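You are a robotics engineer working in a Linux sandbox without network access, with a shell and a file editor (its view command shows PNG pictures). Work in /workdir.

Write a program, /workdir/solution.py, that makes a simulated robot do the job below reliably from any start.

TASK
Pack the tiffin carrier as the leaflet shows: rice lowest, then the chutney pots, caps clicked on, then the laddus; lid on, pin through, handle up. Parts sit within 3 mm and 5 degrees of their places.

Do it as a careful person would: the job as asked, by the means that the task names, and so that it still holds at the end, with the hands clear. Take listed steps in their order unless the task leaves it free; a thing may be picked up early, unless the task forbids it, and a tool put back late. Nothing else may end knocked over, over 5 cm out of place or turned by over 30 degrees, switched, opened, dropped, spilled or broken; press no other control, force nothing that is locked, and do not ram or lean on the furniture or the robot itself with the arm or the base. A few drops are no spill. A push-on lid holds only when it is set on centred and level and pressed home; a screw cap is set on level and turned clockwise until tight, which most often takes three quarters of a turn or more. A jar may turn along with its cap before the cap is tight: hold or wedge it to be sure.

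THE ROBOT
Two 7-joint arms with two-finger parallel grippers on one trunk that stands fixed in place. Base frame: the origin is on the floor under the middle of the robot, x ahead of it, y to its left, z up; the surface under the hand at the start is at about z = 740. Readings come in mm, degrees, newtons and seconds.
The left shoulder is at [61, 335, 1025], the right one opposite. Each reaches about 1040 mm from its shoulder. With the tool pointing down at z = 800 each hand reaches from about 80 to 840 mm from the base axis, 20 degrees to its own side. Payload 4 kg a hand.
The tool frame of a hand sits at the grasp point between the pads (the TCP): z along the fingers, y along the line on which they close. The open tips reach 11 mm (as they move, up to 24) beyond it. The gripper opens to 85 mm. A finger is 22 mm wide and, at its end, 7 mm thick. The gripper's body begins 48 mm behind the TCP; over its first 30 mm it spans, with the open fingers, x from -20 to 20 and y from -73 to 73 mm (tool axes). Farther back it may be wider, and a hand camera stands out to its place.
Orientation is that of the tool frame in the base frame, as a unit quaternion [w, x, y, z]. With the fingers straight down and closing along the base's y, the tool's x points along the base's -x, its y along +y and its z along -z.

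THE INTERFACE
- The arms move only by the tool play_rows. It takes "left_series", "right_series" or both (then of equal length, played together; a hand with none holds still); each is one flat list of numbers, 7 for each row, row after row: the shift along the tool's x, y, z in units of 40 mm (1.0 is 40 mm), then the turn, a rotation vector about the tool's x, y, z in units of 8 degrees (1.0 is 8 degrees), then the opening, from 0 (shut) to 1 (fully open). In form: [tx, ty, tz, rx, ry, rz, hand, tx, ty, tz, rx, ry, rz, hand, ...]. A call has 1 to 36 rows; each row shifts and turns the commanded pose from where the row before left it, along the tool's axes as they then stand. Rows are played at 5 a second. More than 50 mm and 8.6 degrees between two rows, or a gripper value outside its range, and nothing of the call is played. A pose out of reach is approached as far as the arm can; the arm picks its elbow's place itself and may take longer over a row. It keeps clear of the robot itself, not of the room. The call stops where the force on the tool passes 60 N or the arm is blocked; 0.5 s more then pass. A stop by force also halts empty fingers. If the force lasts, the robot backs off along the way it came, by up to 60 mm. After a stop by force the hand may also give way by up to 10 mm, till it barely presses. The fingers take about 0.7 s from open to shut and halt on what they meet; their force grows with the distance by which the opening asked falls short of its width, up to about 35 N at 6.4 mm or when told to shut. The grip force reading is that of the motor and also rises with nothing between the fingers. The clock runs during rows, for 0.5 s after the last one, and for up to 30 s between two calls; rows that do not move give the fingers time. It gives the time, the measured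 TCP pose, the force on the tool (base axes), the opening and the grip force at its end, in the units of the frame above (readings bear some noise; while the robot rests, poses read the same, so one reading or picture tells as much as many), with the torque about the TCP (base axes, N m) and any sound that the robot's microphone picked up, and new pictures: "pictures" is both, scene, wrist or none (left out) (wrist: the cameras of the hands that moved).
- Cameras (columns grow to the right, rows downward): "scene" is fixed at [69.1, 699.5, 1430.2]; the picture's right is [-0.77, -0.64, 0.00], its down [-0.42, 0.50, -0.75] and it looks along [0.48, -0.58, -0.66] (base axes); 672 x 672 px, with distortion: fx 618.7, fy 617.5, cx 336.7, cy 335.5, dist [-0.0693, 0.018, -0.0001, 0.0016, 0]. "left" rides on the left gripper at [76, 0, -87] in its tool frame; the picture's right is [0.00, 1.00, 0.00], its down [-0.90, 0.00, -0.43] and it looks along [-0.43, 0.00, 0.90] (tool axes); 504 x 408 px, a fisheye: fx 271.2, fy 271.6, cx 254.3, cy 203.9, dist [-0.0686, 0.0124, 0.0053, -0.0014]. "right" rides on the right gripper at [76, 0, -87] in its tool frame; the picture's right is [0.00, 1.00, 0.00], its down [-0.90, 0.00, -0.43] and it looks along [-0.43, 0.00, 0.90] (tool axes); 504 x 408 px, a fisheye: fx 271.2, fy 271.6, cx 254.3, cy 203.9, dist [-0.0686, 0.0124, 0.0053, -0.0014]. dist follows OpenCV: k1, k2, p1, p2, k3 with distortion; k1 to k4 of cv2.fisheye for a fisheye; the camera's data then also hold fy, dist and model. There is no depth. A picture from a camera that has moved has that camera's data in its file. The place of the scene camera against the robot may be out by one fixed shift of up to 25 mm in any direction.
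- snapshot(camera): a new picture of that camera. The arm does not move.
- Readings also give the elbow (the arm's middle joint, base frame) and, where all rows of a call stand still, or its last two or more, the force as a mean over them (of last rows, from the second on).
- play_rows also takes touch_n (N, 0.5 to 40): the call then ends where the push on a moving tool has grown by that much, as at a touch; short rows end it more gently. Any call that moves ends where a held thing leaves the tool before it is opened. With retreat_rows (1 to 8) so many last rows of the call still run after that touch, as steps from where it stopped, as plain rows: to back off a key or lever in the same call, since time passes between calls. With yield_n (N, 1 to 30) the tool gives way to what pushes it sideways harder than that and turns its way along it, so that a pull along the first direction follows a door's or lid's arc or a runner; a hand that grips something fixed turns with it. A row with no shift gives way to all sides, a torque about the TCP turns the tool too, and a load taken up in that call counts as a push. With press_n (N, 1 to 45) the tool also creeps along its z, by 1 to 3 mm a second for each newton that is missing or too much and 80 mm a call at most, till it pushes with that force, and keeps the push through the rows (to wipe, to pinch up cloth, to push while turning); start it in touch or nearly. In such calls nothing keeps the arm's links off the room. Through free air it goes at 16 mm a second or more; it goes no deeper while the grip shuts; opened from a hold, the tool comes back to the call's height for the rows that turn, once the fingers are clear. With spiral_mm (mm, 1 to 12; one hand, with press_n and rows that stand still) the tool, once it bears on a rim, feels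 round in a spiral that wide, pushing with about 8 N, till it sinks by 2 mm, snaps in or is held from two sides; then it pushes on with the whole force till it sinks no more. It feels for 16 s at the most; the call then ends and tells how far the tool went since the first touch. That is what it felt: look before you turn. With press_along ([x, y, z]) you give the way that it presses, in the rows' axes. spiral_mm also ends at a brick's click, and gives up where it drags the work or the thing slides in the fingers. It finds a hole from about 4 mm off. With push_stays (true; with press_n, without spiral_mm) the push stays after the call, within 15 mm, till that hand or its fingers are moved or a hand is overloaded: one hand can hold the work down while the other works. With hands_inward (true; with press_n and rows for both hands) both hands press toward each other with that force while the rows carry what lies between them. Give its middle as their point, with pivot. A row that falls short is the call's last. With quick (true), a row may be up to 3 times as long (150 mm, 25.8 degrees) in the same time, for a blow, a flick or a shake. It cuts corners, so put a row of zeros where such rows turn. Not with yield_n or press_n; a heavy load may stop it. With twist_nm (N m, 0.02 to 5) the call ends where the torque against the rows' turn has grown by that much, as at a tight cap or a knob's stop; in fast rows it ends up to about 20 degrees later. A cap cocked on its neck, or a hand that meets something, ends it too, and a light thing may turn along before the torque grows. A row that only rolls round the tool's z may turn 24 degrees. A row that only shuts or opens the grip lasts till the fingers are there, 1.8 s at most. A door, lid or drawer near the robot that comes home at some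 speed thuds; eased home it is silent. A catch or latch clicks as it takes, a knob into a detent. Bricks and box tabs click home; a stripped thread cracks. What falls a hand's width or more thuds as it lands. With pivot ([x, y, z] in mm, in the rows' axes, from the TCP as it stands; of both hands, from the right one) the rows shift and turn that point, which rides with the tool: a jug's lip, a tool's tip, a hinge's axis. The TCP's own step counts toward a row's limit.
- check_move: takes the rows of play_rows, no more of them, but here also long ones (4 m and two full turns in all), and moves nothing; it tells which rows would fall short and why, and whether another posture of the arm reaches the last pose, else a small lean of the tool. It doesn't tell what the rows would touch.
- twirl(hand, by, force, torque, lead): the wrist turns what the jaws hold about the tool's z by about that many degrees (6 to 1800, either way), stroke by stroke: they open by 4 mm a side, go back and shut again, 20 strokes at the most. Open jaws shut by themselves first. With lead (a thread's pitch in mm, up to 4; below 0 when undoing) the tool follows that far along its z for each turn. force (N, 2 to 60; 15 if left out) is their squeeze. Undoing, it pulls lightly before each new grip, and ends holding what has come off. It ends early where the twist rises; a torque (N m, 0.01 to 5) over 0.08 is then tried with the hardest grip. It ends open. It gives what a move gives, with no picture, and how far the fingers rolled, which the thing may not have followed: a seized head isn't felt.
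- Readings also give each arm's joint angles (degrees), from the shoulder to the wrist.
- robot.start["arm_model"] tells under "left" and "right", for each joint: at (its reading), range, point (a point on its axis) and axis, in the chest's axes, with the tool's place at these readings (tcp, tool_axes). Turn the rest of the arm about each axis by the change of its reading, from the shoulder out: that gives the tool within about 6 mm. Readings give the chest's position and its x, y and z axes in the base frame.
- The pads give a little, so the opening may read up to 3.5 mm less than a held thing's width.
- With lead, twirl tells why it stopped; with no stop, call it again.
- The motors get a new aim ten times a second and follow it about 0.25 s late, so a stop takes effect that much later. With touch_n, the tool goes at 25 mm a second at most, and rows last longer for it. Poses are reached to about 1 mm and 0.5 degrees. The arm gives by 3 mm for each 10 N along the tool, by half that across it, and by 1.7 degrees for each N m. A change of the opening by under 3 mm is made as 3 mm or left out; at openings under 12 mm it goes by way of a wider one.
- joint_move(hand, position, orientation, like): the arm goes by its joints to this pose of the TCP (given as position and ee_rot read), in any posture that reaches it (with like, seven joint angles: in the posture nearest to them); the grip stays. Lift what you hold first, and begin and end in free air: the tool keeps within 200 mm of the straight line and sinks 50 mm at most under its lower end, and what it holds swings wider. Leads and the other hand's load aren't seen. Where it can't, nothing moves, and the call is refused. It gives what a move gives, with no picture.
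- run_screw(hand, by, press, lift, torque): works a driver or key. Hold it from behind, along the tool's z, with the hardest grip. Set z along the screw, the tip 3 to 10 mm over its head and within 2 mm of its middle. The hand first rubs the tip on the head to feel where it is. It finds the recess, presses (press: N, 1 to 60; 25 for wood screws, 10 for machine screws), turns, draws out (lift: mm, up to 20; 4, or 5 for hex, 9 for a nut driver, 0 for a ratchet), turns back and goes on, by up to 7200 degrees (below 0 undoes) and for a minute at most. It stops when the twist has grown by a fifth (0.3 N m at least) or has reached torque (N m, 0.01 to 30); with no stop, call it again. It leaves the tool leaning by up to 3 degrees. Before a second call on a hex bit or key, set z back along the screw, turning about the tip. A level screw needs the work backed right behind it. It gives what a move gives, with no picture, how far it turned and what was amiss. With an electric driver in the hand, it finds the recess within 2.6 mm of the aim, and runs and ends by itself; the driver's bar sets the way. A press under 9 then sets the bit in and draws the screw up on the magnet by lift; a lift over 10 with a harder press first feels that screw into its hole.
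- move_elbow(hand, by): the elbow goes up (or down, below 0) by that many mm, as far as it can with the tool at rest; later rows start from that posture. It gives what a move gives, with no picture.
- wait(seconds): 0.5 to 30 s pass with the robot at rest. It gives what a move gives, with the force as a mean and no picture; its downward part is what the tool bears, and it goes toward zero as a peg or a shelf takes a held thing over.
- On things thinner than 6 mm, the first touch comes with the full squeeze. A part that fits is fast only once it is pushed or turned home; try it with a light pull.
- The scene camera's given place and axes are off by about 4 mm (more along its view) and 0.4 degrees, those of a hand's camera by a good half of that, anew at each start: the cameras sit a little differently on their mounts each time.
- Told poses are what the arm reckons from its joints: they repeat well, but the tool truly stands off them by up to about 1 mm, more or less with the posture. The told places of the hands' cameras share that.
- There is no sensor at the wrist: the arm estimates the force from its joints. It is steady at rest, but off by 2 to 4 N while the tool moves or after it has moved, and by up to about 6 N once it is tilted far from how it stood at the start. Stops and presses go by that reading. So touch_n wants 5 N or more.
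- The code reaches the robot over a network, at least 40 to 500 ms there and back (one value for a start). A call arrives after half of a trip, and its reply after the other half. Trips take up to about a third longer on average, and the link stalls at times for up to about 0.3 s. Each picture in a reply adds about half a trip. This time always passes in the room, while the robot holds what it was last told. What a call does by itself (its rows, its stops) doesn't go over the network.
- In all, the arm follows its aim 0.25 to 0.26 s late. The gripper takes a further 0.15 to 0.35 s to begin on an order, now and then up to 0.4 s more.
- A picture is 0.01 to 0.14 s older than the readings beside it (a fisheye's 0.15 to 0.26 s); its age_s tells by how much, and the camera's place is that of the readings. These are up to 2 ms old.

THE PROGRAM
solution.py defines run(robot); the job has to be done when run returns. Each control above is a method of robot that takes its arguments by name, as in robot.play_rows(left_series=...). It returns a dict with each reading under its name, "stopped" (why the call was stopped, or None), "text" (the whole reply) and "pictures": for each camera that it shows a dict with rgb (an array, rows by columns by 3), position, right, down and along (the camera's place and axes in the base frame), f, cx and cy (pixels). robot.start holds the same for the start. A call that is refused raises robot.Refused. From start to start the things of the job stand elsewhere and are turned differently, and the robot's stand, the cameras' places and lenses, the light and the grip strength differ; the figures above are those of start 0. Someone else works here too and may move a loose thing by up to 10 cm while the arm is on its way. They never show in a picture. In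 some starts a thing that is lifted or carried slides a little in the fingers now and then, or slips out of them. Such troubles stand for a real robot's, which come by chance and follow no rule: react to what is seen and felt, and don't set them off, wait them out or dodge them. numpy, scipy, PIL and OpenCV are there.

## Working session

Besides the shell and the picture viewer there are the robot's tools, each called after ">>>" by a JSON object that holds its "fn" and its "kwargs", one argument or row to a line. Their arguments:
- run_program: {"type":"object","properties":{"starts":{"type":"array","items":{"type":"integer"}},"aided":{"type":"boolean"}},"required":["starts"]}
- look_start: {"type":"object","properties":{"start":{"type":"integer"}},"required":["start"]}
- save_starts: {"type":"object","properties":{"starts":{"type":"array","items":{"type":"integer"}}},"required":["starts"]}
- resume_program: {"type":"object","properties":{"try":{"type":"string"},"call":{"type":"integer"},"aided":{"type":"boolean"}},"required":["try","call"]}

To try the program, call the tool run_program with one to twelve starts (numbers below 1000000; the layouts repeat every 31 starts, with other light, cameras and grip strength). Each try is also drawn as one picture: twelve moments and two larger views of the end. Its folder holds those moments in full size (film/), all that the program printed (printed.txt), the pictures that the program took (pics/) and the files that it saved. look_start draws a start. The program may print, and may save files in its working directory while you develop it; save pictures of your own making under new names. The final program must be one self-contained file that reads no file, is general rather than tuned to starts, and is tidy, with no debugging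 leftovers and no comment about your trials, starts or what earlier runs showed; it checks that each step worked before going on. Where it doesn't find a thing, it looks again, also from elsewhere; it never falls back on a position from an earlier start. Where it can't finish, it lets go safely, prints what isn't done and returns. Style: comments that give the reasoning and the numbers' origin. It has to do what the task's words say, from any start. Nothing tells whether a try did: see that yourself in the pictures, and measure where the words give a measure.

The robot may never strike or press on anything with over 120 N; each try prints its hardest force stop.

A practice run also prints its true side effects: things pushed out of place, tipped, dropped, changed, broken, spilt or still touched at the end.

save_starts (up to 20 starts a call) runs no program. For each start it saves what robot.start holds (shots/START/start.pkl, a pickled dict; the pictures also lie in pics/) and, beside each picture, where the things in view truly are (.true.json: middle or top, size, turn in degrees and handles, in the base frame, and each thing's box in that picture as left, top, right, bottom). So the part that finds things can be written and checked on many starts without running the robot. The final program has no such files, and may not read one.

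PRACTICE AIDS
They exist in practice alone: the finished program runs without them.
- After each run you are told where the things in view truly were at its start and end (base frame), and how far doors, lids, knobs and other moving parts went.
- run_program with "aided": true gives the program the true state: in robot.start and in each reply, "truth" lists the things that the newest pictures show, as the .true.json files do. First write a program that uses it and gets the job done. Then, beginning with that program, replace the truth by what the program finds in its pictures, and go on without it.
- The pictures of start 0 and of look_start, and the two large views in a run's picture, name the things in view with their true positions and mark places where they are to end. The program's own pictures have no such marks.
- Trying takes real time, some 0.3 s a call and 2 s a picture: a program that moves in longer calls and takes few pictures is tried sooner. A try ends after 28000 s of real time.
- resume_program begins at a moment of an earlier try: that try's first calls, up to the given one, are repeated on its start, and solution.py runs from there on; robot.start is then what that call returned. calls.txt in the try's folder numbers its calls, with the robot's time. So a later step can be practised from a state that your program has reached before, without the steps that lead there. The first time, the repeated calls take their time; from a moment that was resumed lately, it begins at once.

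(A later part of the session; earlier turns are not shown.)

```bash
cd /workdir/dev; sed -n 1,430p s6.py
```

```text
# ---------------------------------------------------------------- carrying

# Where the pin's tip may truly be, as mm (down, aside); a hole leaves it 2 mm of play. Bearing on the upright's top
# turns it up by 1.5 mm, and its weight turns it down.
PIN_SEARCH = ((-1.5, 0), (-1.5, 2.5), (-1.5, -2.5), (1.5, 0), (-4.5, 0), (4.5, 0), (1.5, 2.5), (1.5, -2.5), (7.5, 0))
SLIDES = np.arange(-20, 20.1, 0.5)  # things slide straight up or down in the fingers


class Carry:
    """One thing's way in one hand, from its stand to its place."""

    def __init__(self, scene, stand, goal=None, level=None):
        self.scene, self.source = scene, stand
        self.arm, self.thing, self.hold = stand[:3]
        self.goal = goal                   # the tool's pose at which the thing is to be left
        self.level = level                 # the TCP's height, where the load has a low way there
        self.in_hand = None                # the thing's pose in tool axes, while it is held
        self.taken = self.first = None     # that pose as the fingers closed, and a picture of it
        self.slid = 0.0                    # how far it has slid since
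        self.heard = self.arm.rig.clicks   # a cap may click as early as it is set down
        self.number = None                 # of the step that packs it
        self.aim = self.seen = None        # in frame axes: where it is to stand, and where it was last seen
        self.grasp = None                  # in frame axes: the tool's pose that holds it there, counted from its foot
        self.left_at = None                # the tool's pose as it let go there, until that has gone into `grasp`

    @property
    def top(self):
        """The TCP's height for crossing the table."""
        return self.level if self.level and self.in_hand else self.scene.top(self.thing)

    def way_up(self, tool, slant=False):
        return self.arm.ascent(tool, slant, self.top)

    def rise(self, slant=False):
        self.arm.play(self.way_up(self.arm.pose, slant)[1:], still=2)

    def lower(self, way):
        """Goes down a way up, feeling for anything that has come into it."""
        for stop in way[::-1]:
            if self.arm.feel(stop, 5):
                self.scene.touches.append(self.arm.pose)
                raise Trouble(f"something is in the way of the {self.thing.name}")

    def sight(self, by):
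        view, thing = self.arm.look(), self.thing
        if thing.in_view(view) and not thing.refit([view], by):
            raise Trouble(f"the {thing.name} is no longer where it was")
        return view

    def reach(self, action):
        """Brings the fingers down round the thing, acts and rises again.

        Someone may move it at any time, so it is looked at from the top, halfway and between the fingers.
        """
        arm, thing, slant = self.arm, self.thing, self.source.slant
        thing.pose = self.source.pose

        def way():
            return self.way_up(thing.pose @ self.hold.tool, slant)

        arm.travel(way()[-1], opening=self.hold.opening)
        self.scene.check_around(thing, self.sight(10))
        try:
            self.lower(way()[4:-1:3])
            self.sight(4)
            # Among other things, or rolled so that one of them meets the table, the fingers close where they stop.
            if isinstance(thing, Fallen) or abs(way()[0].R[2, 1]) > 0.05:
                self.lower(way()[2:3])
                arm.feel(way()[0], 3)
            else:
                self.lower([way()[0], way()[2]] if slant else way()[:1])
            if not thing.still_there(arm.look()):
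                raise Trouble(f"the {thing.name} is no longer where it was")
            action(self)
        finally:
            if self.in_hand is None:
                arm.pivot = np.zeros(3)
                if arm.opening != self.hold.opening:
                    arm.grip(self.hold.opening)
            up = self.way_up(arm.pose, slant)
            if self.in_hand and self.goal:
                up = self.scene.kept_low(self.source, up, self.goal)
                self.level = up[-1].p[2]
            arm.play(up[1:], still=2)

    def squeeze(self, lightly=False):
        arm, hold = self.arm, self.hold
        if self.thing.shape == "laddu":
            # 2.5 mm short of its width gives about 6 N. With less than that, the fingers chatter.
            arm.grip(37.6)
            if arm.width < 39.9:
                asked = arm.width - 2.5
                arm.grip(44)  # the opening only follows changes of over 3 mm
                arm.grip(asked)
        else:
            # 2 mm short of a thing's width gives some 10 N, 4 mm 20 N and 7 mm the full 35 N.
            arm.grip(hold.width - (2 if lightly else 4 if self.thing.shape == "pot" else 7.5))
        if not self.grips() or arm.width > hold.width + 4:
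            raise Trouble(f"the fingers missed the {self.thing.name}")

    def grips(self):
        """Whether something keeps the fingers from the opening asked.

        Free ones read up to 0.5 mm over it and, unless they are nearly shut, no force.
        """
        arm = self.arm
        return arm.width > arm.opening + 1.3 or arm.opening > 20 and arm.read("finger_force") > 1.5

    def close(self):
        seen, planned = self.arm.pose.inverse() @ self.thing.pose, self.hold.tool.inverse()
        self.squeeze()
        self.first = self.arm.look()
        # The jaws centre a thing along their closing line, and a tier's wall across it too; the rest is as it was seen.
        self.in_hand = self.taken = planned.moved((seen.p - planned.p) * (self.thing.shape != "tier", 0, 1))
        self.arm.pivot = self.in_hand.out(PIN_TIP / 2 * X * (self.thing.shape == "pin"))

    def draw_out(self):
        """Takes the pin and frees it from the frame. If that fails it is let go, as lifting it would tip the carrier."""
        self.close()
        try:
            self.arm.move(self.arm.pose.moved(self.thing.way_out(self.scene.frame)), step=5, still=2)
        except Trouble:
            self.release()
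            raise

    def release(self):
        self.arm.grip(self.hold.release)
        self.in_hand, self.arm.pivot = None, np.zeros(3)

    def let_go(self):
        """Releases the thing at its place in the frame."""
        self.left_at = self.arm.pose
        self.release()

    def slide_marks(self, view):
        """How well a view shows the load at each of the SLIDES."""
        thing, moves = self.thing, np.array(shifts(1, *np.outer(SLIDES, Z)))
        found = [evidence(thing.outline, border, view.tool @ self.taken, [view], moves)
                 for border in (None, thing.kind.border)]
        return gaussian_filter1d(sum(total / max(count, 1) for total, count in found), 2)

    def track(self, view):
        """Follows a slide once the load shows clearly at another height, and hardly at the present one.

        Only the change since the first picture counts, which leaves the camera's errors out.
        """
        first, now = self.slide_marks(self.first) * (np.abs(SLIDES) <= 4), self.slide_marks(view)
        slides = SLIDES - SLIDES[first.argmax()]
        if 0.6 * first.max() < now.max() and now[np.abs(slides - self.slid) <= 1].max() < 0.6 * now.max():
            self.slid = slides[now.argmax()]
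            self.in_hand = self.taken.moved(self.slid * Z @ view.tool.R)

    def look(self):
        """A picture past the load, whose pose in the fingers is checked first."""
        view, thing = self.arm.look(), self.thing
        if not self.grips():
            raise Slip(f"the {thing.name} has left the hand")
        if thing.is_round:
            self.track(view)
        thing.pose = view.tool @ self.in_hand
        return view.without(thing.hull()) if thing.is_round else view

    def head_end(self, view, glare=np.inf):
        """The last row of the picture that shows the held pin's red head, or anything brighter than the glare."""
        column, row = np.int32(view.project(view.tool.out(self.taken.p)))
        tones = view.tones[:row + 35, column - 12:column + 13]
        head = (tones @ (1, 0.5, 0) > 0.62) | (tones[..., 2] > glare)  # 0.62 lies between red and wood
        return np.flatnonzero(head.mean(1) > 0.25).max(initial=0)

    def check_hold(self, view):
        """The fittings leave no room for a load that has slid far; it has to be taken anew."""
        if self.thing.shape == "pin":  # 9 rows are 4 mm of slide or 16 degrees of droop; a highlight bleaches the red
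            slid = self.head_end(view, 0.5) < self.head_end(self.first) - 8
        else:
            slid = abs(self.slid) > (12 if self.thing.shape == "tier" else 7)  # a tier's droop reads as up to 5 mm more
        if slid:
            raise Trouble(f"the {self.thing.name} has slid in the fingers")

    def set_down(self, goal, early):
        """Lowers the load until it bears. Returns whether that is no more than `early` mm above the goal."""
        arm = self.arm
        if self.thing.shape == "laddu":  # its light hold would slide before a touch is felt
            arm.feel(goal.moved(0.5 * Z), 3)
        elif not arm.feel(goal.moved(-20 * Z), 2):
            raise Trouble(f"the {self.thing.name} finds nothing to stand on")
        return arm.pose.p[2] - goal.p[2] < early

    def shift_to(self, goal):
        """Moves a load that stands in the frame by a few mm, just off its floor."""
        goal = goal.lifted_to(self.arm.pose.p[2])
        self.arm.move(self.arm.pose.moved(2 * Z), goal.moved(2 * Z), step=2, still=2)
        self.set_down(goal, 3)

    def turn_upright(self):
        """Between the strokes the fingers stay on either side of the thing, so that it can't roll off."""
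        arm, thing = self.arm, self.thing
        arm.pivot = (tip_reach(self.hold.width) - PAD) * Z
        rolls = thing.shape == "cap" and thing.tilt == 180
        for start, end in strokes(self.source):
            arm.move(arm.pose.moved(3 * Z), start.moved(3 * Z), start, step=6, still=2)
            self.squeeze(lightly=rolls)
            arm.move(start.moved(18 * Z), end.moved(18 * Z), end.moved(8 * Z), step=6, still=2)
            self.set_down(end, 0)
            if rolls:
                # On its rim a cap would topple back. It is rolled 40 degrees further, turning between the pads.
                return arm.move(arm.pose.moved(polar(-18, thing.yaw, -4)), step=3, still=2)
            arm.grip(self.hold.opening)

    def drag(self):
        """Draws a stray that leans in the tier inwards. The push is just above the force reading's error."""
        arm = self.arm
        arm.feel(arm.pose.moved(-30 * Z), 2)
        arm.move(arm.pose.moved(self.scene.inwards(self.thing)), step=1.5, press_n=7)

    def leave(self, stand):
        """Puts the load down on the table."""
        arm = self.arm

        def way():
            return self.way_up(stand.pose @ self.in_hand.inverse(), stand.slant)

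        arm.travel(way()[-1], top=self.top)
        self.look()
        try:
            self.lower(way()[3:-1:3])
            self.look()
            if not self.set_down(way()[0], 22):
                raise Trouble(f"something is in the way of the {self.thing.name}")
            self.release()
            self.thing.pose = stand.pose
        finally:
            self.rise(stand.slant)

    def sight_frame(self, R):
        """Looks at the frame from above. Past any load but the pin, too little shows for more than a fine correction."""
        arm, frame = self.arm, self.scene.frame
        arm.travel(arm.viewpoint(frame.pose.p, frame.pose.R @ R, self.top), top=self.top)
        view = self.look()
        if self.thing.is_round:
            found = frame.fit([view], shifts(4, X, Y)) or frame.shows_rim(view)
        else:
            found = frame.refit([view], 14)
        if not found:
            raise Trouble("the frame is no longer where it was")
        self.check_hold(view)
        return view

    def pack(self, fitting, pot=None):
        """Lowers the load to its place in the frame, a cap onto its pot."""
        arm, frame = self.arm, self.scene.frame
        place = Pose(at_height(pot.seen if pot else self.aim, self.aim[2]), fitting.place.R)

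        def goal():
            return frame.pose @ place.moved(miss) @ self.in_hand.inverse()

        # A load that lands on a rim, 5 mm (a cap 7 mm) too high, is tried again a little to each side. Not so the
        # lid, which could catch on an upright and swing in the fingers: it is let go there, and nudged in later.
        early = {"cap": 5, "lid": 9}.get(self.thing.shape, 3.2)
        for miss in (0 * X, *polar(1.5, heading(place.p) + np.array([180, 60, 300]))):
            view = self.sight_frame(place.R @ self.in_hand.R.T)
            seen = pot and frame.holds(pot.thing, place.p - CAP_SEAT * Z, view)
            if seen is not None:
                place = Pose(at_height(seen, place.p[2]), place.R)
            arm.move(goal().moved(fitting.entry), step=30, still=2)
            try:
                self.lower([goal().moved(25 * Z)])
                self.check_hold(self.look())
                self.lower([goal().moved(10 * Z)])
                if self.set_down(goal(), early):
                    if pot:
                        self.click(frame.pose @ Pose(self.aim, place.R) @ self.in_hand.inverse())
                    return self.let_go()
            finally:
                self.rise()
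        raise Trouble(f"the {self.thing.name} does not come to rest at its height")

    def inspect(self, frame, view):
        """Finds the packed thing in a view from above. Returns whether it is there."""
        seen = frame.holds(self.thing, self.aim if self.seen is None else at_height(self.seen, self.aim[2]), view)
        if seen is not None:
            self.seen = seen
            if self.left_at:
                self.grasp, self.left_at = (frame.pose.inverse() @ self.left_at).moved(-seen), None
        return seen is not None

    def nudge(self, frame):
        """Takes the packed thing again as it was left, and moves it to its aim."""
        arm = self.arm
        level = TABLE + self.aim[2] + self.hold.tool.p[2] + 11 * (self.thing.name == "tier")  # above the caps in it
        start = (frame.pose @ self.grasp.moved(self.seen)).lifted_to(level)
        arm.travel(arm.drawn_in(start.lifted_to(CRUISE)), opening=self.hold.release)
        arm.move(start.moved(max(TABLE + FRAME_TOP + 40 - start.p[2], 20) * Z))
        try:
            self.lower([start])
            self.squeeze()
            off = arm.pose.R @ (start.into(arm.pose.p) * (1, 0, 1))  # along the closing line, the jaws take that out
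            self.shift_to(start.moved(flat(off + frame.pose.R @ (self.aim - self.seen))))
        finally:
            self.let_go()
            self.rise()

    @property
    def clicked(self):
        return self.arm.rig.clicks > self.heard

    def press(self):
        """Pushes straight down, harder and harder, until the cap clicks or the fingers slide down over it."""
        arm, level = self.arm, self.arm.pose.p[2]
        # The arm gives twice as much along the tool as across it: this way of creeping pushes straight down.
        along, resting = unit((-Z @ arm.pose.R) * (0.5, 0.5, 1)), arm.read("force")[2]
        for force in (12, 20, 26, 32, 38, 45):
            if not self.clicked and arm.pose.p[2] > level - 5:
                arm.play([], still=8, press_n=force, press_along=[float(v) for v in along])
        for _ in range(4):  # the arm's springing, 0.3 mm for each newton, is taken back the way it came
            push = arm.read("force")[2] - resting
            if push > 3:
                arm.move(arm.pose.moved(-(0.3 * push + 0.8) * arm.pose.R @ along), step=4, still=2)

    def press_with_tips(self, held):
        """Lets the cap go, presses its middle with the lowest edge of the shut fingers, and takes it again."""
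        arm, across = self.arm, held.R[:, 0]
        tips = tips_at(held.out(self.in_hand.out(self.thing.kind.height * Z)) + PAD * np.sign(across[2]) * across, held.R, 0)
        arm.grip(self.hold.release)
        arm.move(held.moved(25 * Z), step=10)
        arm.grip(0)
        arm.move(tips.moved(8 * Z), step=5, still=2)
        if arm.feel(tips.moved(-12 * Z), 2):
            self.press()
        arm.move(tips.moved(8 * Z), held.moved(25 * Z), step=5)
        arm.grip(self.hold.release)
        self.lower([held])
        self.squeeze()

    def click(self, goal):
        """Presses the cap until it clicks. That drags the pot aside by some 3 mm, so it is then put at the goal."""
        level = self.arm.pose.p[2]
        with suppress(Trouble):  # once it has clicked, the cap must be let go whatever happens
            self.press()
            if not self.clicked:  # a weak grip bears only 20 N, which is less than some caps take
                self.press_with_tips(self.arm.pose.lifted_to(level))
            if self.clicked:
                self.shift_to(goal)
        if not self.clicked:
            raise Trouble("the cap does not click")

    def thread(self, fitting):
        """Pushes the pin through both uprights."""
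        arm, frame, place = self.arm, self.scene.frame, fitting.place

        def goal(tip, z=HOLE_Z):
            return frame.pose @ Pose((tip + PIN_TIP, 0, z), place.R) @ self.in_hand.inverse()

        def strain():
            view = self.look()
            self.check_hold(view)
            return np.array([arm.read("force") @ frame.pose.R[:, 0], frame.tipping(view)])

        def goes_to(tip, free):
            """A pin that misses a hole tips the carrier by 2 degrees, with 3 to 5 N. One sign alone may be noise."""
            now = arm.pose.out(self.in_hand.out(PIN_TIP * X))
            arm.move(arm.pose.moved(frame.pose.out((tip, 0, HOLE_Z)) - now), step=3, still=3)
            return (strain() - free) @ (1, 1.5) < 4.5

        def passes(hole):
            arm.move(goal(hole + 7), step=6, still=3)
            free = strain()
            return goes_to(hole - 12, free) and goes_to(hole - 22, free)

        for down, aside in PIN_SEARCH:
            self.in_hand = self.taken
            self.sight_frame(place.R @ self.in_hand.R.T)
            # A pin that has drooped in the fingers is turned back by bearing its end on the upright's top.
            arm.travel(*self.way_up(goal(UPRIGHT_X - 30, FRAME_TOP + 1))[::-1], top=self.top)
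            arm.move(*(goal(UPRIGHT_X + tip, FRAME_TOP + 10) for tip in (-30, 14)), goal(UPRIGHT_X + 14), step=10)
            self.in_hand = self.taken @ Pose(0 * X, turn((0, down, aside), np.degrees(1 / PIN_TIP)))
            try:
                if passes(UPRIGHT_X) and passes(-UPRIGHT_X):
                    arm.move(goal(place.p[0] - PIN_TIP), step=4, still=2)
                    self.let_go()
                    return arm.move(arm.pose.moved(-50 * arm.pose.R[:, 2]), step=15)
            finally:
                if self.in_hand is not None:
                    arm.move(goal(UPRIGHT_X + 14), step=8)
        raise Trouble("the pin does not find its holes")


# --------------------------------------------------------------------- job

# Bearing, distance, roll and lean of the views over the table; the rolled ones help to calibrate.
SURVEY = ((22, 380, 0, -20), (22, 600, 0, -20), (-18, 600, 0, -20), (-18, 380, 0, -20), (0, 500, 100, 0), (0, 500, -100, 0))


class Job:
    def __init__(self, robot):
        self.rig = Rig(robot)
        self.arms = list(self.rig.arms)
        self.scene = self.carry = self.active = None
        self.packed = {}           # the carry of each step that is done, by the step's number
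        self.offset = np.zeros(3)  # how far the top tier stands off the frame's middle
        self.surveys, self.setbacks, self.finished = 0, 0, False

    @property
    def todo(self):
        return [number for number in range(len(STEPS)) if number not in self.packed]

    def missing(self):
        return Counter(STEPS[number].name for number in self.todo) - Counter(thing.name for thing in self.scene.loose)

    def missing_small(self):
        return [name for name in self.missing() if name.split()[-1] in Fallen.SHAPES]

    def book(self, carry, done=True):
        """Counts a step as done, or as no longer done."""
        if done:
            self.packed[carry.number] = carry
        else:
            del self.packed[carry.number]
        self.scene.frame.stack(sum(c.thing.is_big for c in self.packed.values()), self.scene.frame.raised)

    def uppermost(self):
        """The carries of the packed things that a hand can get at."""
        layer = {}
        for number, carry in sorted(self.packed.items()):
            # A tier or the lid hides all that came before, and the hand can't get at it under what comes after.
            layer = {slot: c for slot, c in layer.items() if not (c.thing.is_big or carry.thing.is_big)}
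            layer[round(heading(STEPS[number].place))] = carry
        return list(layer.values())
```

```bash
cd /workdir/dev; sed -n 431,835p s6.py
```

```text
    def arm_near(self, p):
        return min(self.arms, key=lambda arm: apart(arm.shoulder, p))

    def use(self, arm):
        """Only one arm is over the table at a time; with None, neither is."""
        if self.active not in (None, arm):
            self.active.park()
        self.active = arm
        return arm

    def sweep(self, arm, stations, skew):
        views = []
        for bearing, far, roll, lean in stations:
            pose = arm.station((bearing + skew) * arm.side, far + 2 * skew, arm.cruise + 20, roll * arm.side, lean)
            self.use(arm).travel(arm.drawn_in(pose), opening=FULL_OPENING)
            views.append(arm.look())
        return views

    def survey(self):
        """Finds what is left to pack, each time from other places. Returns what has moved since the last time."""
        wanted = Counter(["frame"] + [STEPS[number].name for number in self.todo])
        before, skew = self.scene, (0, 9, -9)[self.surveys % 3]
        self.surveys += 1
        self.use(None)
        views = {arm: self.sweep(arm, SURVEY, skew) for arm in self.arms[::-1]}
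        table = TableMap(sum(views.values(), []))
        for arm in self.arms:
            outer = [(62, far, 0, -20) for far in (600, 380)
                     if table.on_table[table.cells(arm.station(62 * arm.side, far, 0).p)]]
            views[arm] += self.sweep(arm, outer, skew)
        if not before:  # an arm that sees too little of the table to calibrate on has no work there either
            errors = {arm: calibrate(views[arm]) for arm in self.arms}
            views = {arm: views[arm] for arm in self.arms if errors[arm] is not None}
        table = TableMap(sum(views.values(), []))
        known, stack = [], (0, FOLDED)
        if before:
            doubtful = [t for t in before.loose if isinstance(t, Fallen)] + [self.carry and self.carry.thing]
            known = [t for t in (before.frame, *before.loose) if t not in doubtful and t.stays(table.views)]
            stack = before.frame.stacked, before.frame.raised
        things = find_things(table, wanted, known, *stack)
        frame = next((thing for thing in things if thing.name == "frame"), None)
        if frame is None:
            raise Trouble("the frame is not to be seen")
        if frame.is_up and abs(wrap(frame.pose.yaw - before.frame.pose.yaw)) > 90:  # it looks the same both ways round
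            frame.pose = standing(frame.pose.p, frame.pose.yaw + 180)
        self.arms = [arm for arm in self.arms if arm in views]
        self.scene = scene = Scene(table, things, self.arms, self.setbacks, before.touches if before else [])
        if self.missing():
            scene.mark_odd_spots()
        table.forget_pictures()
        for arm in () if before else self.arms:
            # Views from close over free table tell the camera's shift from its turn.
            spots = islice(scene.free_poses(Thing("tier", standing(Z)), [arm]), 1)
            error = calibrate(views[arm] + [view for spot in spots for view in self.close_views(arm, spot.p)])
            arm.mount_error = errors[arm] if error is None else error
        self.use(None)
        return [thing for thing in scene.loose if before and thing not in known]

    def look_closely(self, names, p, reach=16):
        """Which of the small things lies near a place on the table, and how; None if none does."""
        arm, spots = self.arm_near(p), self.scene.spots_around(p, reach)
        views = self.close_views(arm, p) or [self.use(arm).travel(arm.viewpoint(p, arm.pose.R)) or arm.look()]
        return next(filter(None, (examine(name, spots, views) for name in names if len(spots))), None)

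    def follow(self, thing, reach=16):
        """Puts what a close look shows in the place of a small thing, and returns it. A fallen pot may be any."""
        self.scene.loose.remove(thing)
        names = sorted((name for name in KINDS if name.endswith(thing.shape)), key=lambda name: name != thing.name)
        found = self.look_closely(names, thing.pose.p, reach)
        self.scene.loose += filter(None, [found])
        return found

    def search_frame(self):
        """A missing small thing that lies in the top tier, else a packed one that has been knocked; or None."""
        scene, frame = self.scene, self.scene.frame
        layer = [carry for carry in self.uppermost() if carry.thing.shape in Fallen.SHAPES]
        if frame.stacked not in (1, 2, 3) or not (layer or self.missing_small()):
            return None
        arm = self.arm_near(frame.pose.p)
        views = [self.overview(arm)]
        for p in frame.pose.out(polar(55, (90, 210, 330))):
            arm.travel(arm.viewpoint(p, views[0].tool.R))
            views.append(arm.look())
        scene.inside = [carry.thing for carry in layer if any(carry.inspect(frame, view) for view in views)]

        def find(name):
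            rest = views
            for thing in scene.inside:
                if thing.shape in (name.split()[-1], "cap"):  # what could be taken for it
                    rest = [view.without(thing.hull()) for view in rest]
            return examine(name, frame.spots_inside(), rest)

        stray = next(filter(None, map(find, self.missing_small())), None)
        for carry in layer:
            if not stray and carry.thing not in scene.inside and carry.thing.shape != "cap":
                self.book(carry, False)
                stray = find(carry.thing.name)
        return stray

    def find_stray(self):
        """Looks for a small thing that the survey has missed, in the frame and at odd spots. The clearest find counts."""
        best = self.search_frame()
        for p in self.scene.odd if self.missing_small() else ():
            if best is None or best.strength < 0.33:
                found = self.look_closely(self.missing_small(), p)
                best = max(filter(None, (best, found)), key=lambda thing: thing.strength, default=None)
        if best:
            self.scene.loose.append(best)
            self.scene.odd = [p for p in self.scene.odd if self.missing() and apart(p, best.pose.p) > 40]

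    def stand_up(self, thing):
        """Brings a fallen thing upright onto the table, looking after each move how it has come to lie."""
        scene, name = self.scene, thing.name
        for _ in range(6):
            if not isinstance(thing, Fallen):
                return
            stand = scene.turning_stand(thing, thing.pose)
            if stand:
                self.take(stand, Carry.turn_upright)
            if stand or self.shift_low(thing) or self.set_aside(thing):
                thing = self.follow(thing, 40)  # a cap falls over by 32 mm
            elif not thing.on_table:
                scene.give += 4
            elif not self.make_room(thing):
                break
        stand = isinstance(thing, Fallen) and not thing.on_table and scene.dragging_stand(thing)
        if stand:
            self.take(stand, Carry.drag)
        raise Trouble(f"the {name} can't be stood upright as it lies")

    def shift_low(self, thing):
        take = thing.on_table and self.scene.any_stand(thing)
        leave = take and self.scene.low_way(take)
        if leave:
            self.take(take, level=take.pose.out(take.hold.tool.p)[2] + LOW).leave(leave)
        return bool(leave)

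    def take_stock(self, moved):
        """After a setback: makes sure how things lie, and stands up on the table what has fallen."""
        scene, last = self.scene, self.carry
        for thing in moved:
            if thing.shape in Fallen.SHAPES:
                self.follow(thing)
        for carry in self.packed.values():
            carry.left_at = None  # the frame may have been moved since
        if scene.frame.raised > FOLDED + 10:  # the pin has to be seen to first
            self.swing_handle(FOLDED)
        if scene.frame.stacked == 4 and self.missing():
            self.free_pin()
        if last and last.number is not None and last.thing.shape not in Fallen.SHAPES and last.thing.name in self.missing():
            self.book(last)  # it may have dropped into its place
        for carry in self.uppermost():
            if carry.thing.shape not in Fallen.SHAPES:
                self.confirm(carry)
        for _ in range(6):
            self.find_stray()
            fallen = [thing for thing in scene.loose if isinstance(thing, Fallen)]
            if not fallen:
                break
            self.stand_up(fallen[0])
        if self.missing() and self.setbacks < 2:  # later on, it may come to light as others are packed
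            raise Trouble("not found: " + ", ".join(self.missing()))
        if self.packed:
            self.true_up(self.overview(self.uppermost()[-1].arm))

    def close_views(self, arm, point):
        """Views of a point of the table from 200 mm off, from as many as three sides."""
        views, obstacles = [], self.scene.obstacles()
        for lean, yaw in product((0, 20, -40, -20), range(0, 360, 20)):
            R = pointing_down(yaw, lean)
            way = arm.ascent(Pose(at_height(point, TABLE) - 110 * R[:, 2], R))
            if len(views) < 3 and all(apart(way[0].out(arm.mount), view.camera.p) > 110 for view in views) \
                    and arm.ease(way[0]) > 1 and all(clearance(arm.balls(p, FULL_OPENING), obstacles) > 15 for p in way):
                self.use(arm).travel(*way[::-1], opening=FULL_OPENING)
                views.append(arm.look())
        return views

    def overview(self, arm, attempt=0):
        """A picture from above the frame, with an upright on either side and the fingers out of the way."""
        frame = self.scene.frame
        poses = [arm.viewpoint(frame.pose.p, pointing_down(frame.pose.yaw + yaw, lean))
                 for lean in (-20, -10, 0, 10) for yaw in (270, 90, 240, 300, 60, 120)]
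        misses = [apart(pose.out(arm.mount), frame.pose.p) + 999 * (arm.ease(pose) < -1) for pose in poses]
        self.use(arm).travel(poses[np.argsort(np.maximum(misses, 30), kind="stable")[attempt]], opening=FULL_OPENING)
        view = arm.look()
        if not self.todo or frame.raised > FOLDED:
            frame.find_handle(view)
        if not frame.refit([view], 6):
            raise Trouble("the frame is no longer where it was")
        return view

    def take(self, stand, action=Carry.close, goal=None, level=None):
        self.use(stand.arm)
        self.carry = Carry(self.scene, stand, goal, level)
        self.carry.reach(action)
        return self.carry

    def set_aside(self, thing, kept=(), then=None):
        way = self.scene.way_aside(thing, kept, then)
        if way:
            take, leave = way
            self.take(take, goal=leave.pose @ leave.hold.tool).leave(leave)
        return bool(way)

    def make_room(self, thing):
        """Sets the nearest neighbour aside that stands within a hand's width of the thing."""
        around = np.array([(*thing.pose.p, thing.kind.radius + 90)])
        gaps = {t: clearance(around, [t.posts()]) for t in self.scene.loose if t is not thing}
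        return any(self.set_aside(t, kept=[around]) for t in sorted(gaps, key=gaps.get) if gaps[t] < 0)

    def side_views(self, pose):
        """Views of what lies along a pose's x axis. The pin's height shows only in views from both sides."""
        arm = self.use(self.arm_near(pose.p))
        R = pointing_down(heading(arm.shoulder - pose.p), -20)
        return [arm.travel(arm.viewpoint(pose.out((80, side, 0)), R)) or arm.look() for side in (-110, 110, 0)]

    def lay_pin_flat(self, pin):
        pin.locate(self.side_views(pin.pose))
        if not (self.set_aside(pin, then=PIN_STEP) or self.set_aside(pin)):
            raise Trouble("the pin can't be reached")

    def free_pin(self):
        """Lays the pin on the table if it hangs part of the way out of the frame, or lies on the lid."""
        scene, frame = self.scene, self.scene.frame
        pin = Pin("pin", standing(frame.pose.out(UPRIGHT_X * X)))
        found = pin.locate_aloft(self.side_views(frame.pose))
        if found and np.linalg.norm(frame.pose.into(pin.pose.p) - STEPS[PIN_STEP].place) > 8:  # less can be nudged
            way = scene.way_down(pin)
            if not way:
                raise Trouble("the pin can't be reached")
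            self.take(way[0], Carry.draw_out).leave(way[1])
            scene.loose.append(pin)

    def prepare(self):
        """Lays the pin flat, and puts the empty frame where the hands can work in it."""
        scene = self.scene
        if not self.packed and (not scene.suits(scene.frame.pose, 1.5) or scene.shuts_in(scene.frame.pose, scene.loose)):
            scene.goal = scene.frame_goal()
        for pin in [t for t in scene.loose if t.shape == "pin" and not t.is_flat]:
            self.lay_pin_flat(pin)
        while scene.goal:
            for thing in scene.in_the_way(scene.goal.p):
                if not self.set_aside(thing):
                    raise Trouble(f"the {thing.name} is in the way")
            take, leave = scene.frame_way(scene.goal)
            self.take(take).leave(leave)
            self.overview(take.arm)
            if abs(wrap(leave.pose.yaw - scene.goal.yaw)) < 1:
                scene.goal = None

    def plan(self, number):
        """A stand and a fitting for a step. A thing out of reach or hemmed in is first put elsewhere."""
        scene, name = self.scene, STEPS[number].name
        for _ in range(4):
            things = [t for t in scene.loose if t.name == name and not isinstance(t, Fallen)]
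            if not things:
                raise Trouble(f"no upright {name} is to be seen")
            things.sort(key=lambda t: apart(t.pose.p, scene.frame.pose.p), reverse=True)
            way = scene.direct_way(number, [(t, t.pose) for t in things])
            if way:
                return way
            if not (any(self.set_aside(t, then=number) for t in things) or self.make_room(things[0])):
                break
        raise Trouble(f"the {name} can't be brought to its place")

    def step(self, number):
        stand, fitting = self.plan(number)
        scene, thing = self.scene, stand.thing
        if thing.shape == "pin":
            self.overview(stand.arm)
        carry = self.take(stand, goal=scene.frame.pose @ fitting.place @ stand.hold.tool)
        carry.number, carry.grasp = number, Pose(0 * Z, fitting.place.R) @ stand.hold.tool
        # The aim lies halfway between the leaflet's place in the frame and that in the tier below.
        carry.aim = fitting.place.p + self.offset / 2 * (thing.shape != "pin")
        if thing.shape == "pin":
            carry.thread(fitting)
        else:
            carry.pack(fitting, self.packed[number - len(POT_SLOTS)] if thing.shape == "cap" else None)
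        scene.loose.remove(thing)
        self.book(carry)
        view = self.confirm(carry)
        scene.fresh, scene.touches, scene.setbacks, self.setbacks = False, [], 0, 0
        self.true_up(view)

    def confirm(self, carry):
        """A view from above that shows a packed thing at its place. For a cap, its click is proof enough."""
        for attempt in range(3):
            view = self.overview(carry.arm, attempt)
            if carry.inspect(self.scene.frame, view) or attempt == 2 and carry.thing.shape == "cap":
                return view
        self.book(carry, False)
        raise Trouble(f"the {carry.thing.name} is not at its place")

    def follow_stack(self, view):
        """Keeps the small things' aims up with their tier. Returns the carries of what may be nudged.

        Pressing on the caps drags their tier by up to 3 mm, so it is among them once all are on.
        """
        top = self.packed[max(number for number, carry in self.packed.items() if carry.thing.is_big)]
        if top.inspect(self.scene.frame, view):
            self.offset = flat(top.seen)
        layer = self.uppermost()
        for carry in layer:
            if carry.thing.shape in Fallen.SHAPES:
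                carry.aim = STEPS[carry.number].place + self.offset / 2
        return layer + [top] * all(carry.thing.shape == "cap" for carry in layer)

    def true_up(self, view):
        """Nudges the uppermost things to their places; a hand that packs one may also have brushed the next."""
        frame = self.scene.frame

        def excess(carry):
            # A pot shifts again under its cap. Of the 3 mm allowed, over half is left for the picture's error.
            return apart(carry.seen, carry.aim) - {"pot": 2.5, "tier": 1, "lid": 1}.get(carry.thing.shape, 1.2)

        for nudges_left in range(4, -1, -1):
            worst = max((c for c in self.follow_stack(view) if c.inspect(frame, view)), key=excess, default=None)
            if not (worst and excess(worst) > 0 and nudges_left):
                return
            self.use(worst.arm)
            worst.nudge(frame)
            view = self.overview(worst.arm)

    def swing_handle(self, goal):
        """Swings the handle by its grip, until a picture shows it at an angle."""
        frame = self.scene.frame
        arm, R = next(handle_ways(self.arms, frame.pose), (None, None))
        if arm is None:
            raise Trouble("the handle can't be reached")
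        for each in self.arms:
            each.cruise = TABLE + HINGE_Z + HANDLE_REACH + 45
        for _ in range(4):
            self.overview(arm)
            if abs(goal - frame.raised) < 3:
                return
            start = handle_grasp(frame.pose, R, frame.raised)
            arc = np.linspace(frame.raised, goal, round(abs(goal - frame.raised) / 2.5) + 1)
            arm.travel(*arm.ascent(start)[:2:-1], opening=30)
            try:
                if not arm.feel(start, 5):
                    # A light pinch lets the grip roll. Near the top even that lifts the carrier, so the pads only push.
                    for steep, part in groupby(arc, lambda raised: raised > 50):
                        arm.grip(15 if steep else 11.5)
                        arm.play([handle_grasp(frame.pose, R, raised) for raised in part], still=2)
            except Slip as slip:
                print(slip)
            finally:
                arm.grip(30)
                arm.move(arm.pose.moved(-20 * arm.pose.R[:, 2]), step=10)
        raise Trouble("the handle does not stay where it is put")

    def finish(self):
        """Raises the handle. Nothing holds the pin in its holes, so that is looked at last."""
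        self.swing_handle(RAISED)
        pin = self.packed[PIN_STEP]
        self.confirm(pin)
        if apart(pin.seen, pin.aim) > 4:  # 1 mm more than is allowed, as the frame is now found by its lid
            raise Trouble("the pin has shifted")
        self.finished = True

    def put_down(self):
        """Frees the hand, on free table if there is any."""
        carry, scene = self.carry, self.scene
        if carry is None or carry.in_hand is None:
            return
        carry.level, kept = None, [np.array([(*scene.frame.pose.p, 250)])]  # the frame may have been moved by 100 mm
        for _ in range(4):
            if not carry.grips():
                break
            stand = carry.thing is not scene.frame and scene.free_stand(carry.arm, carry.thing, carry.hold, kept)
            try:
                return carry.leave(stand or carry.source)
            except Trouble as trouble:
                print(trouble)
                kept.append(np.array([(*(stand or carry.source).pose.p, 80)]))
        else:
            carry.arm.feel(carry.arm.pose.lifted_to(TABLE), 5)
        carry.release()

    def run(self):
        for arm in self.arms:
            arm.park()
        while not self.finished and self.setbacks < 10 and self.surveys < 50:
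            try:
                self.put_down()
                self.take_stock(self.survey())
                self.prepare()
                while self.todo:
                    self.step(self.todo[0])
                self.finish()
            except Trouble as trouble:
                print(trouble)
                self.setbacks += not isinstance(trouble, Slip)  # slips come by chance, and are no fault of the way
        self.put_down()
        self.use(None)


def run(robot):
    job = Job(robot)
    try:
        job.run()
    except Trouble as trouble:
        print(trouble)
    if not job.finished:
        print("Not done:", ", ".join([STEPS[number].name for number in job.todo] + ["handle"]))
```

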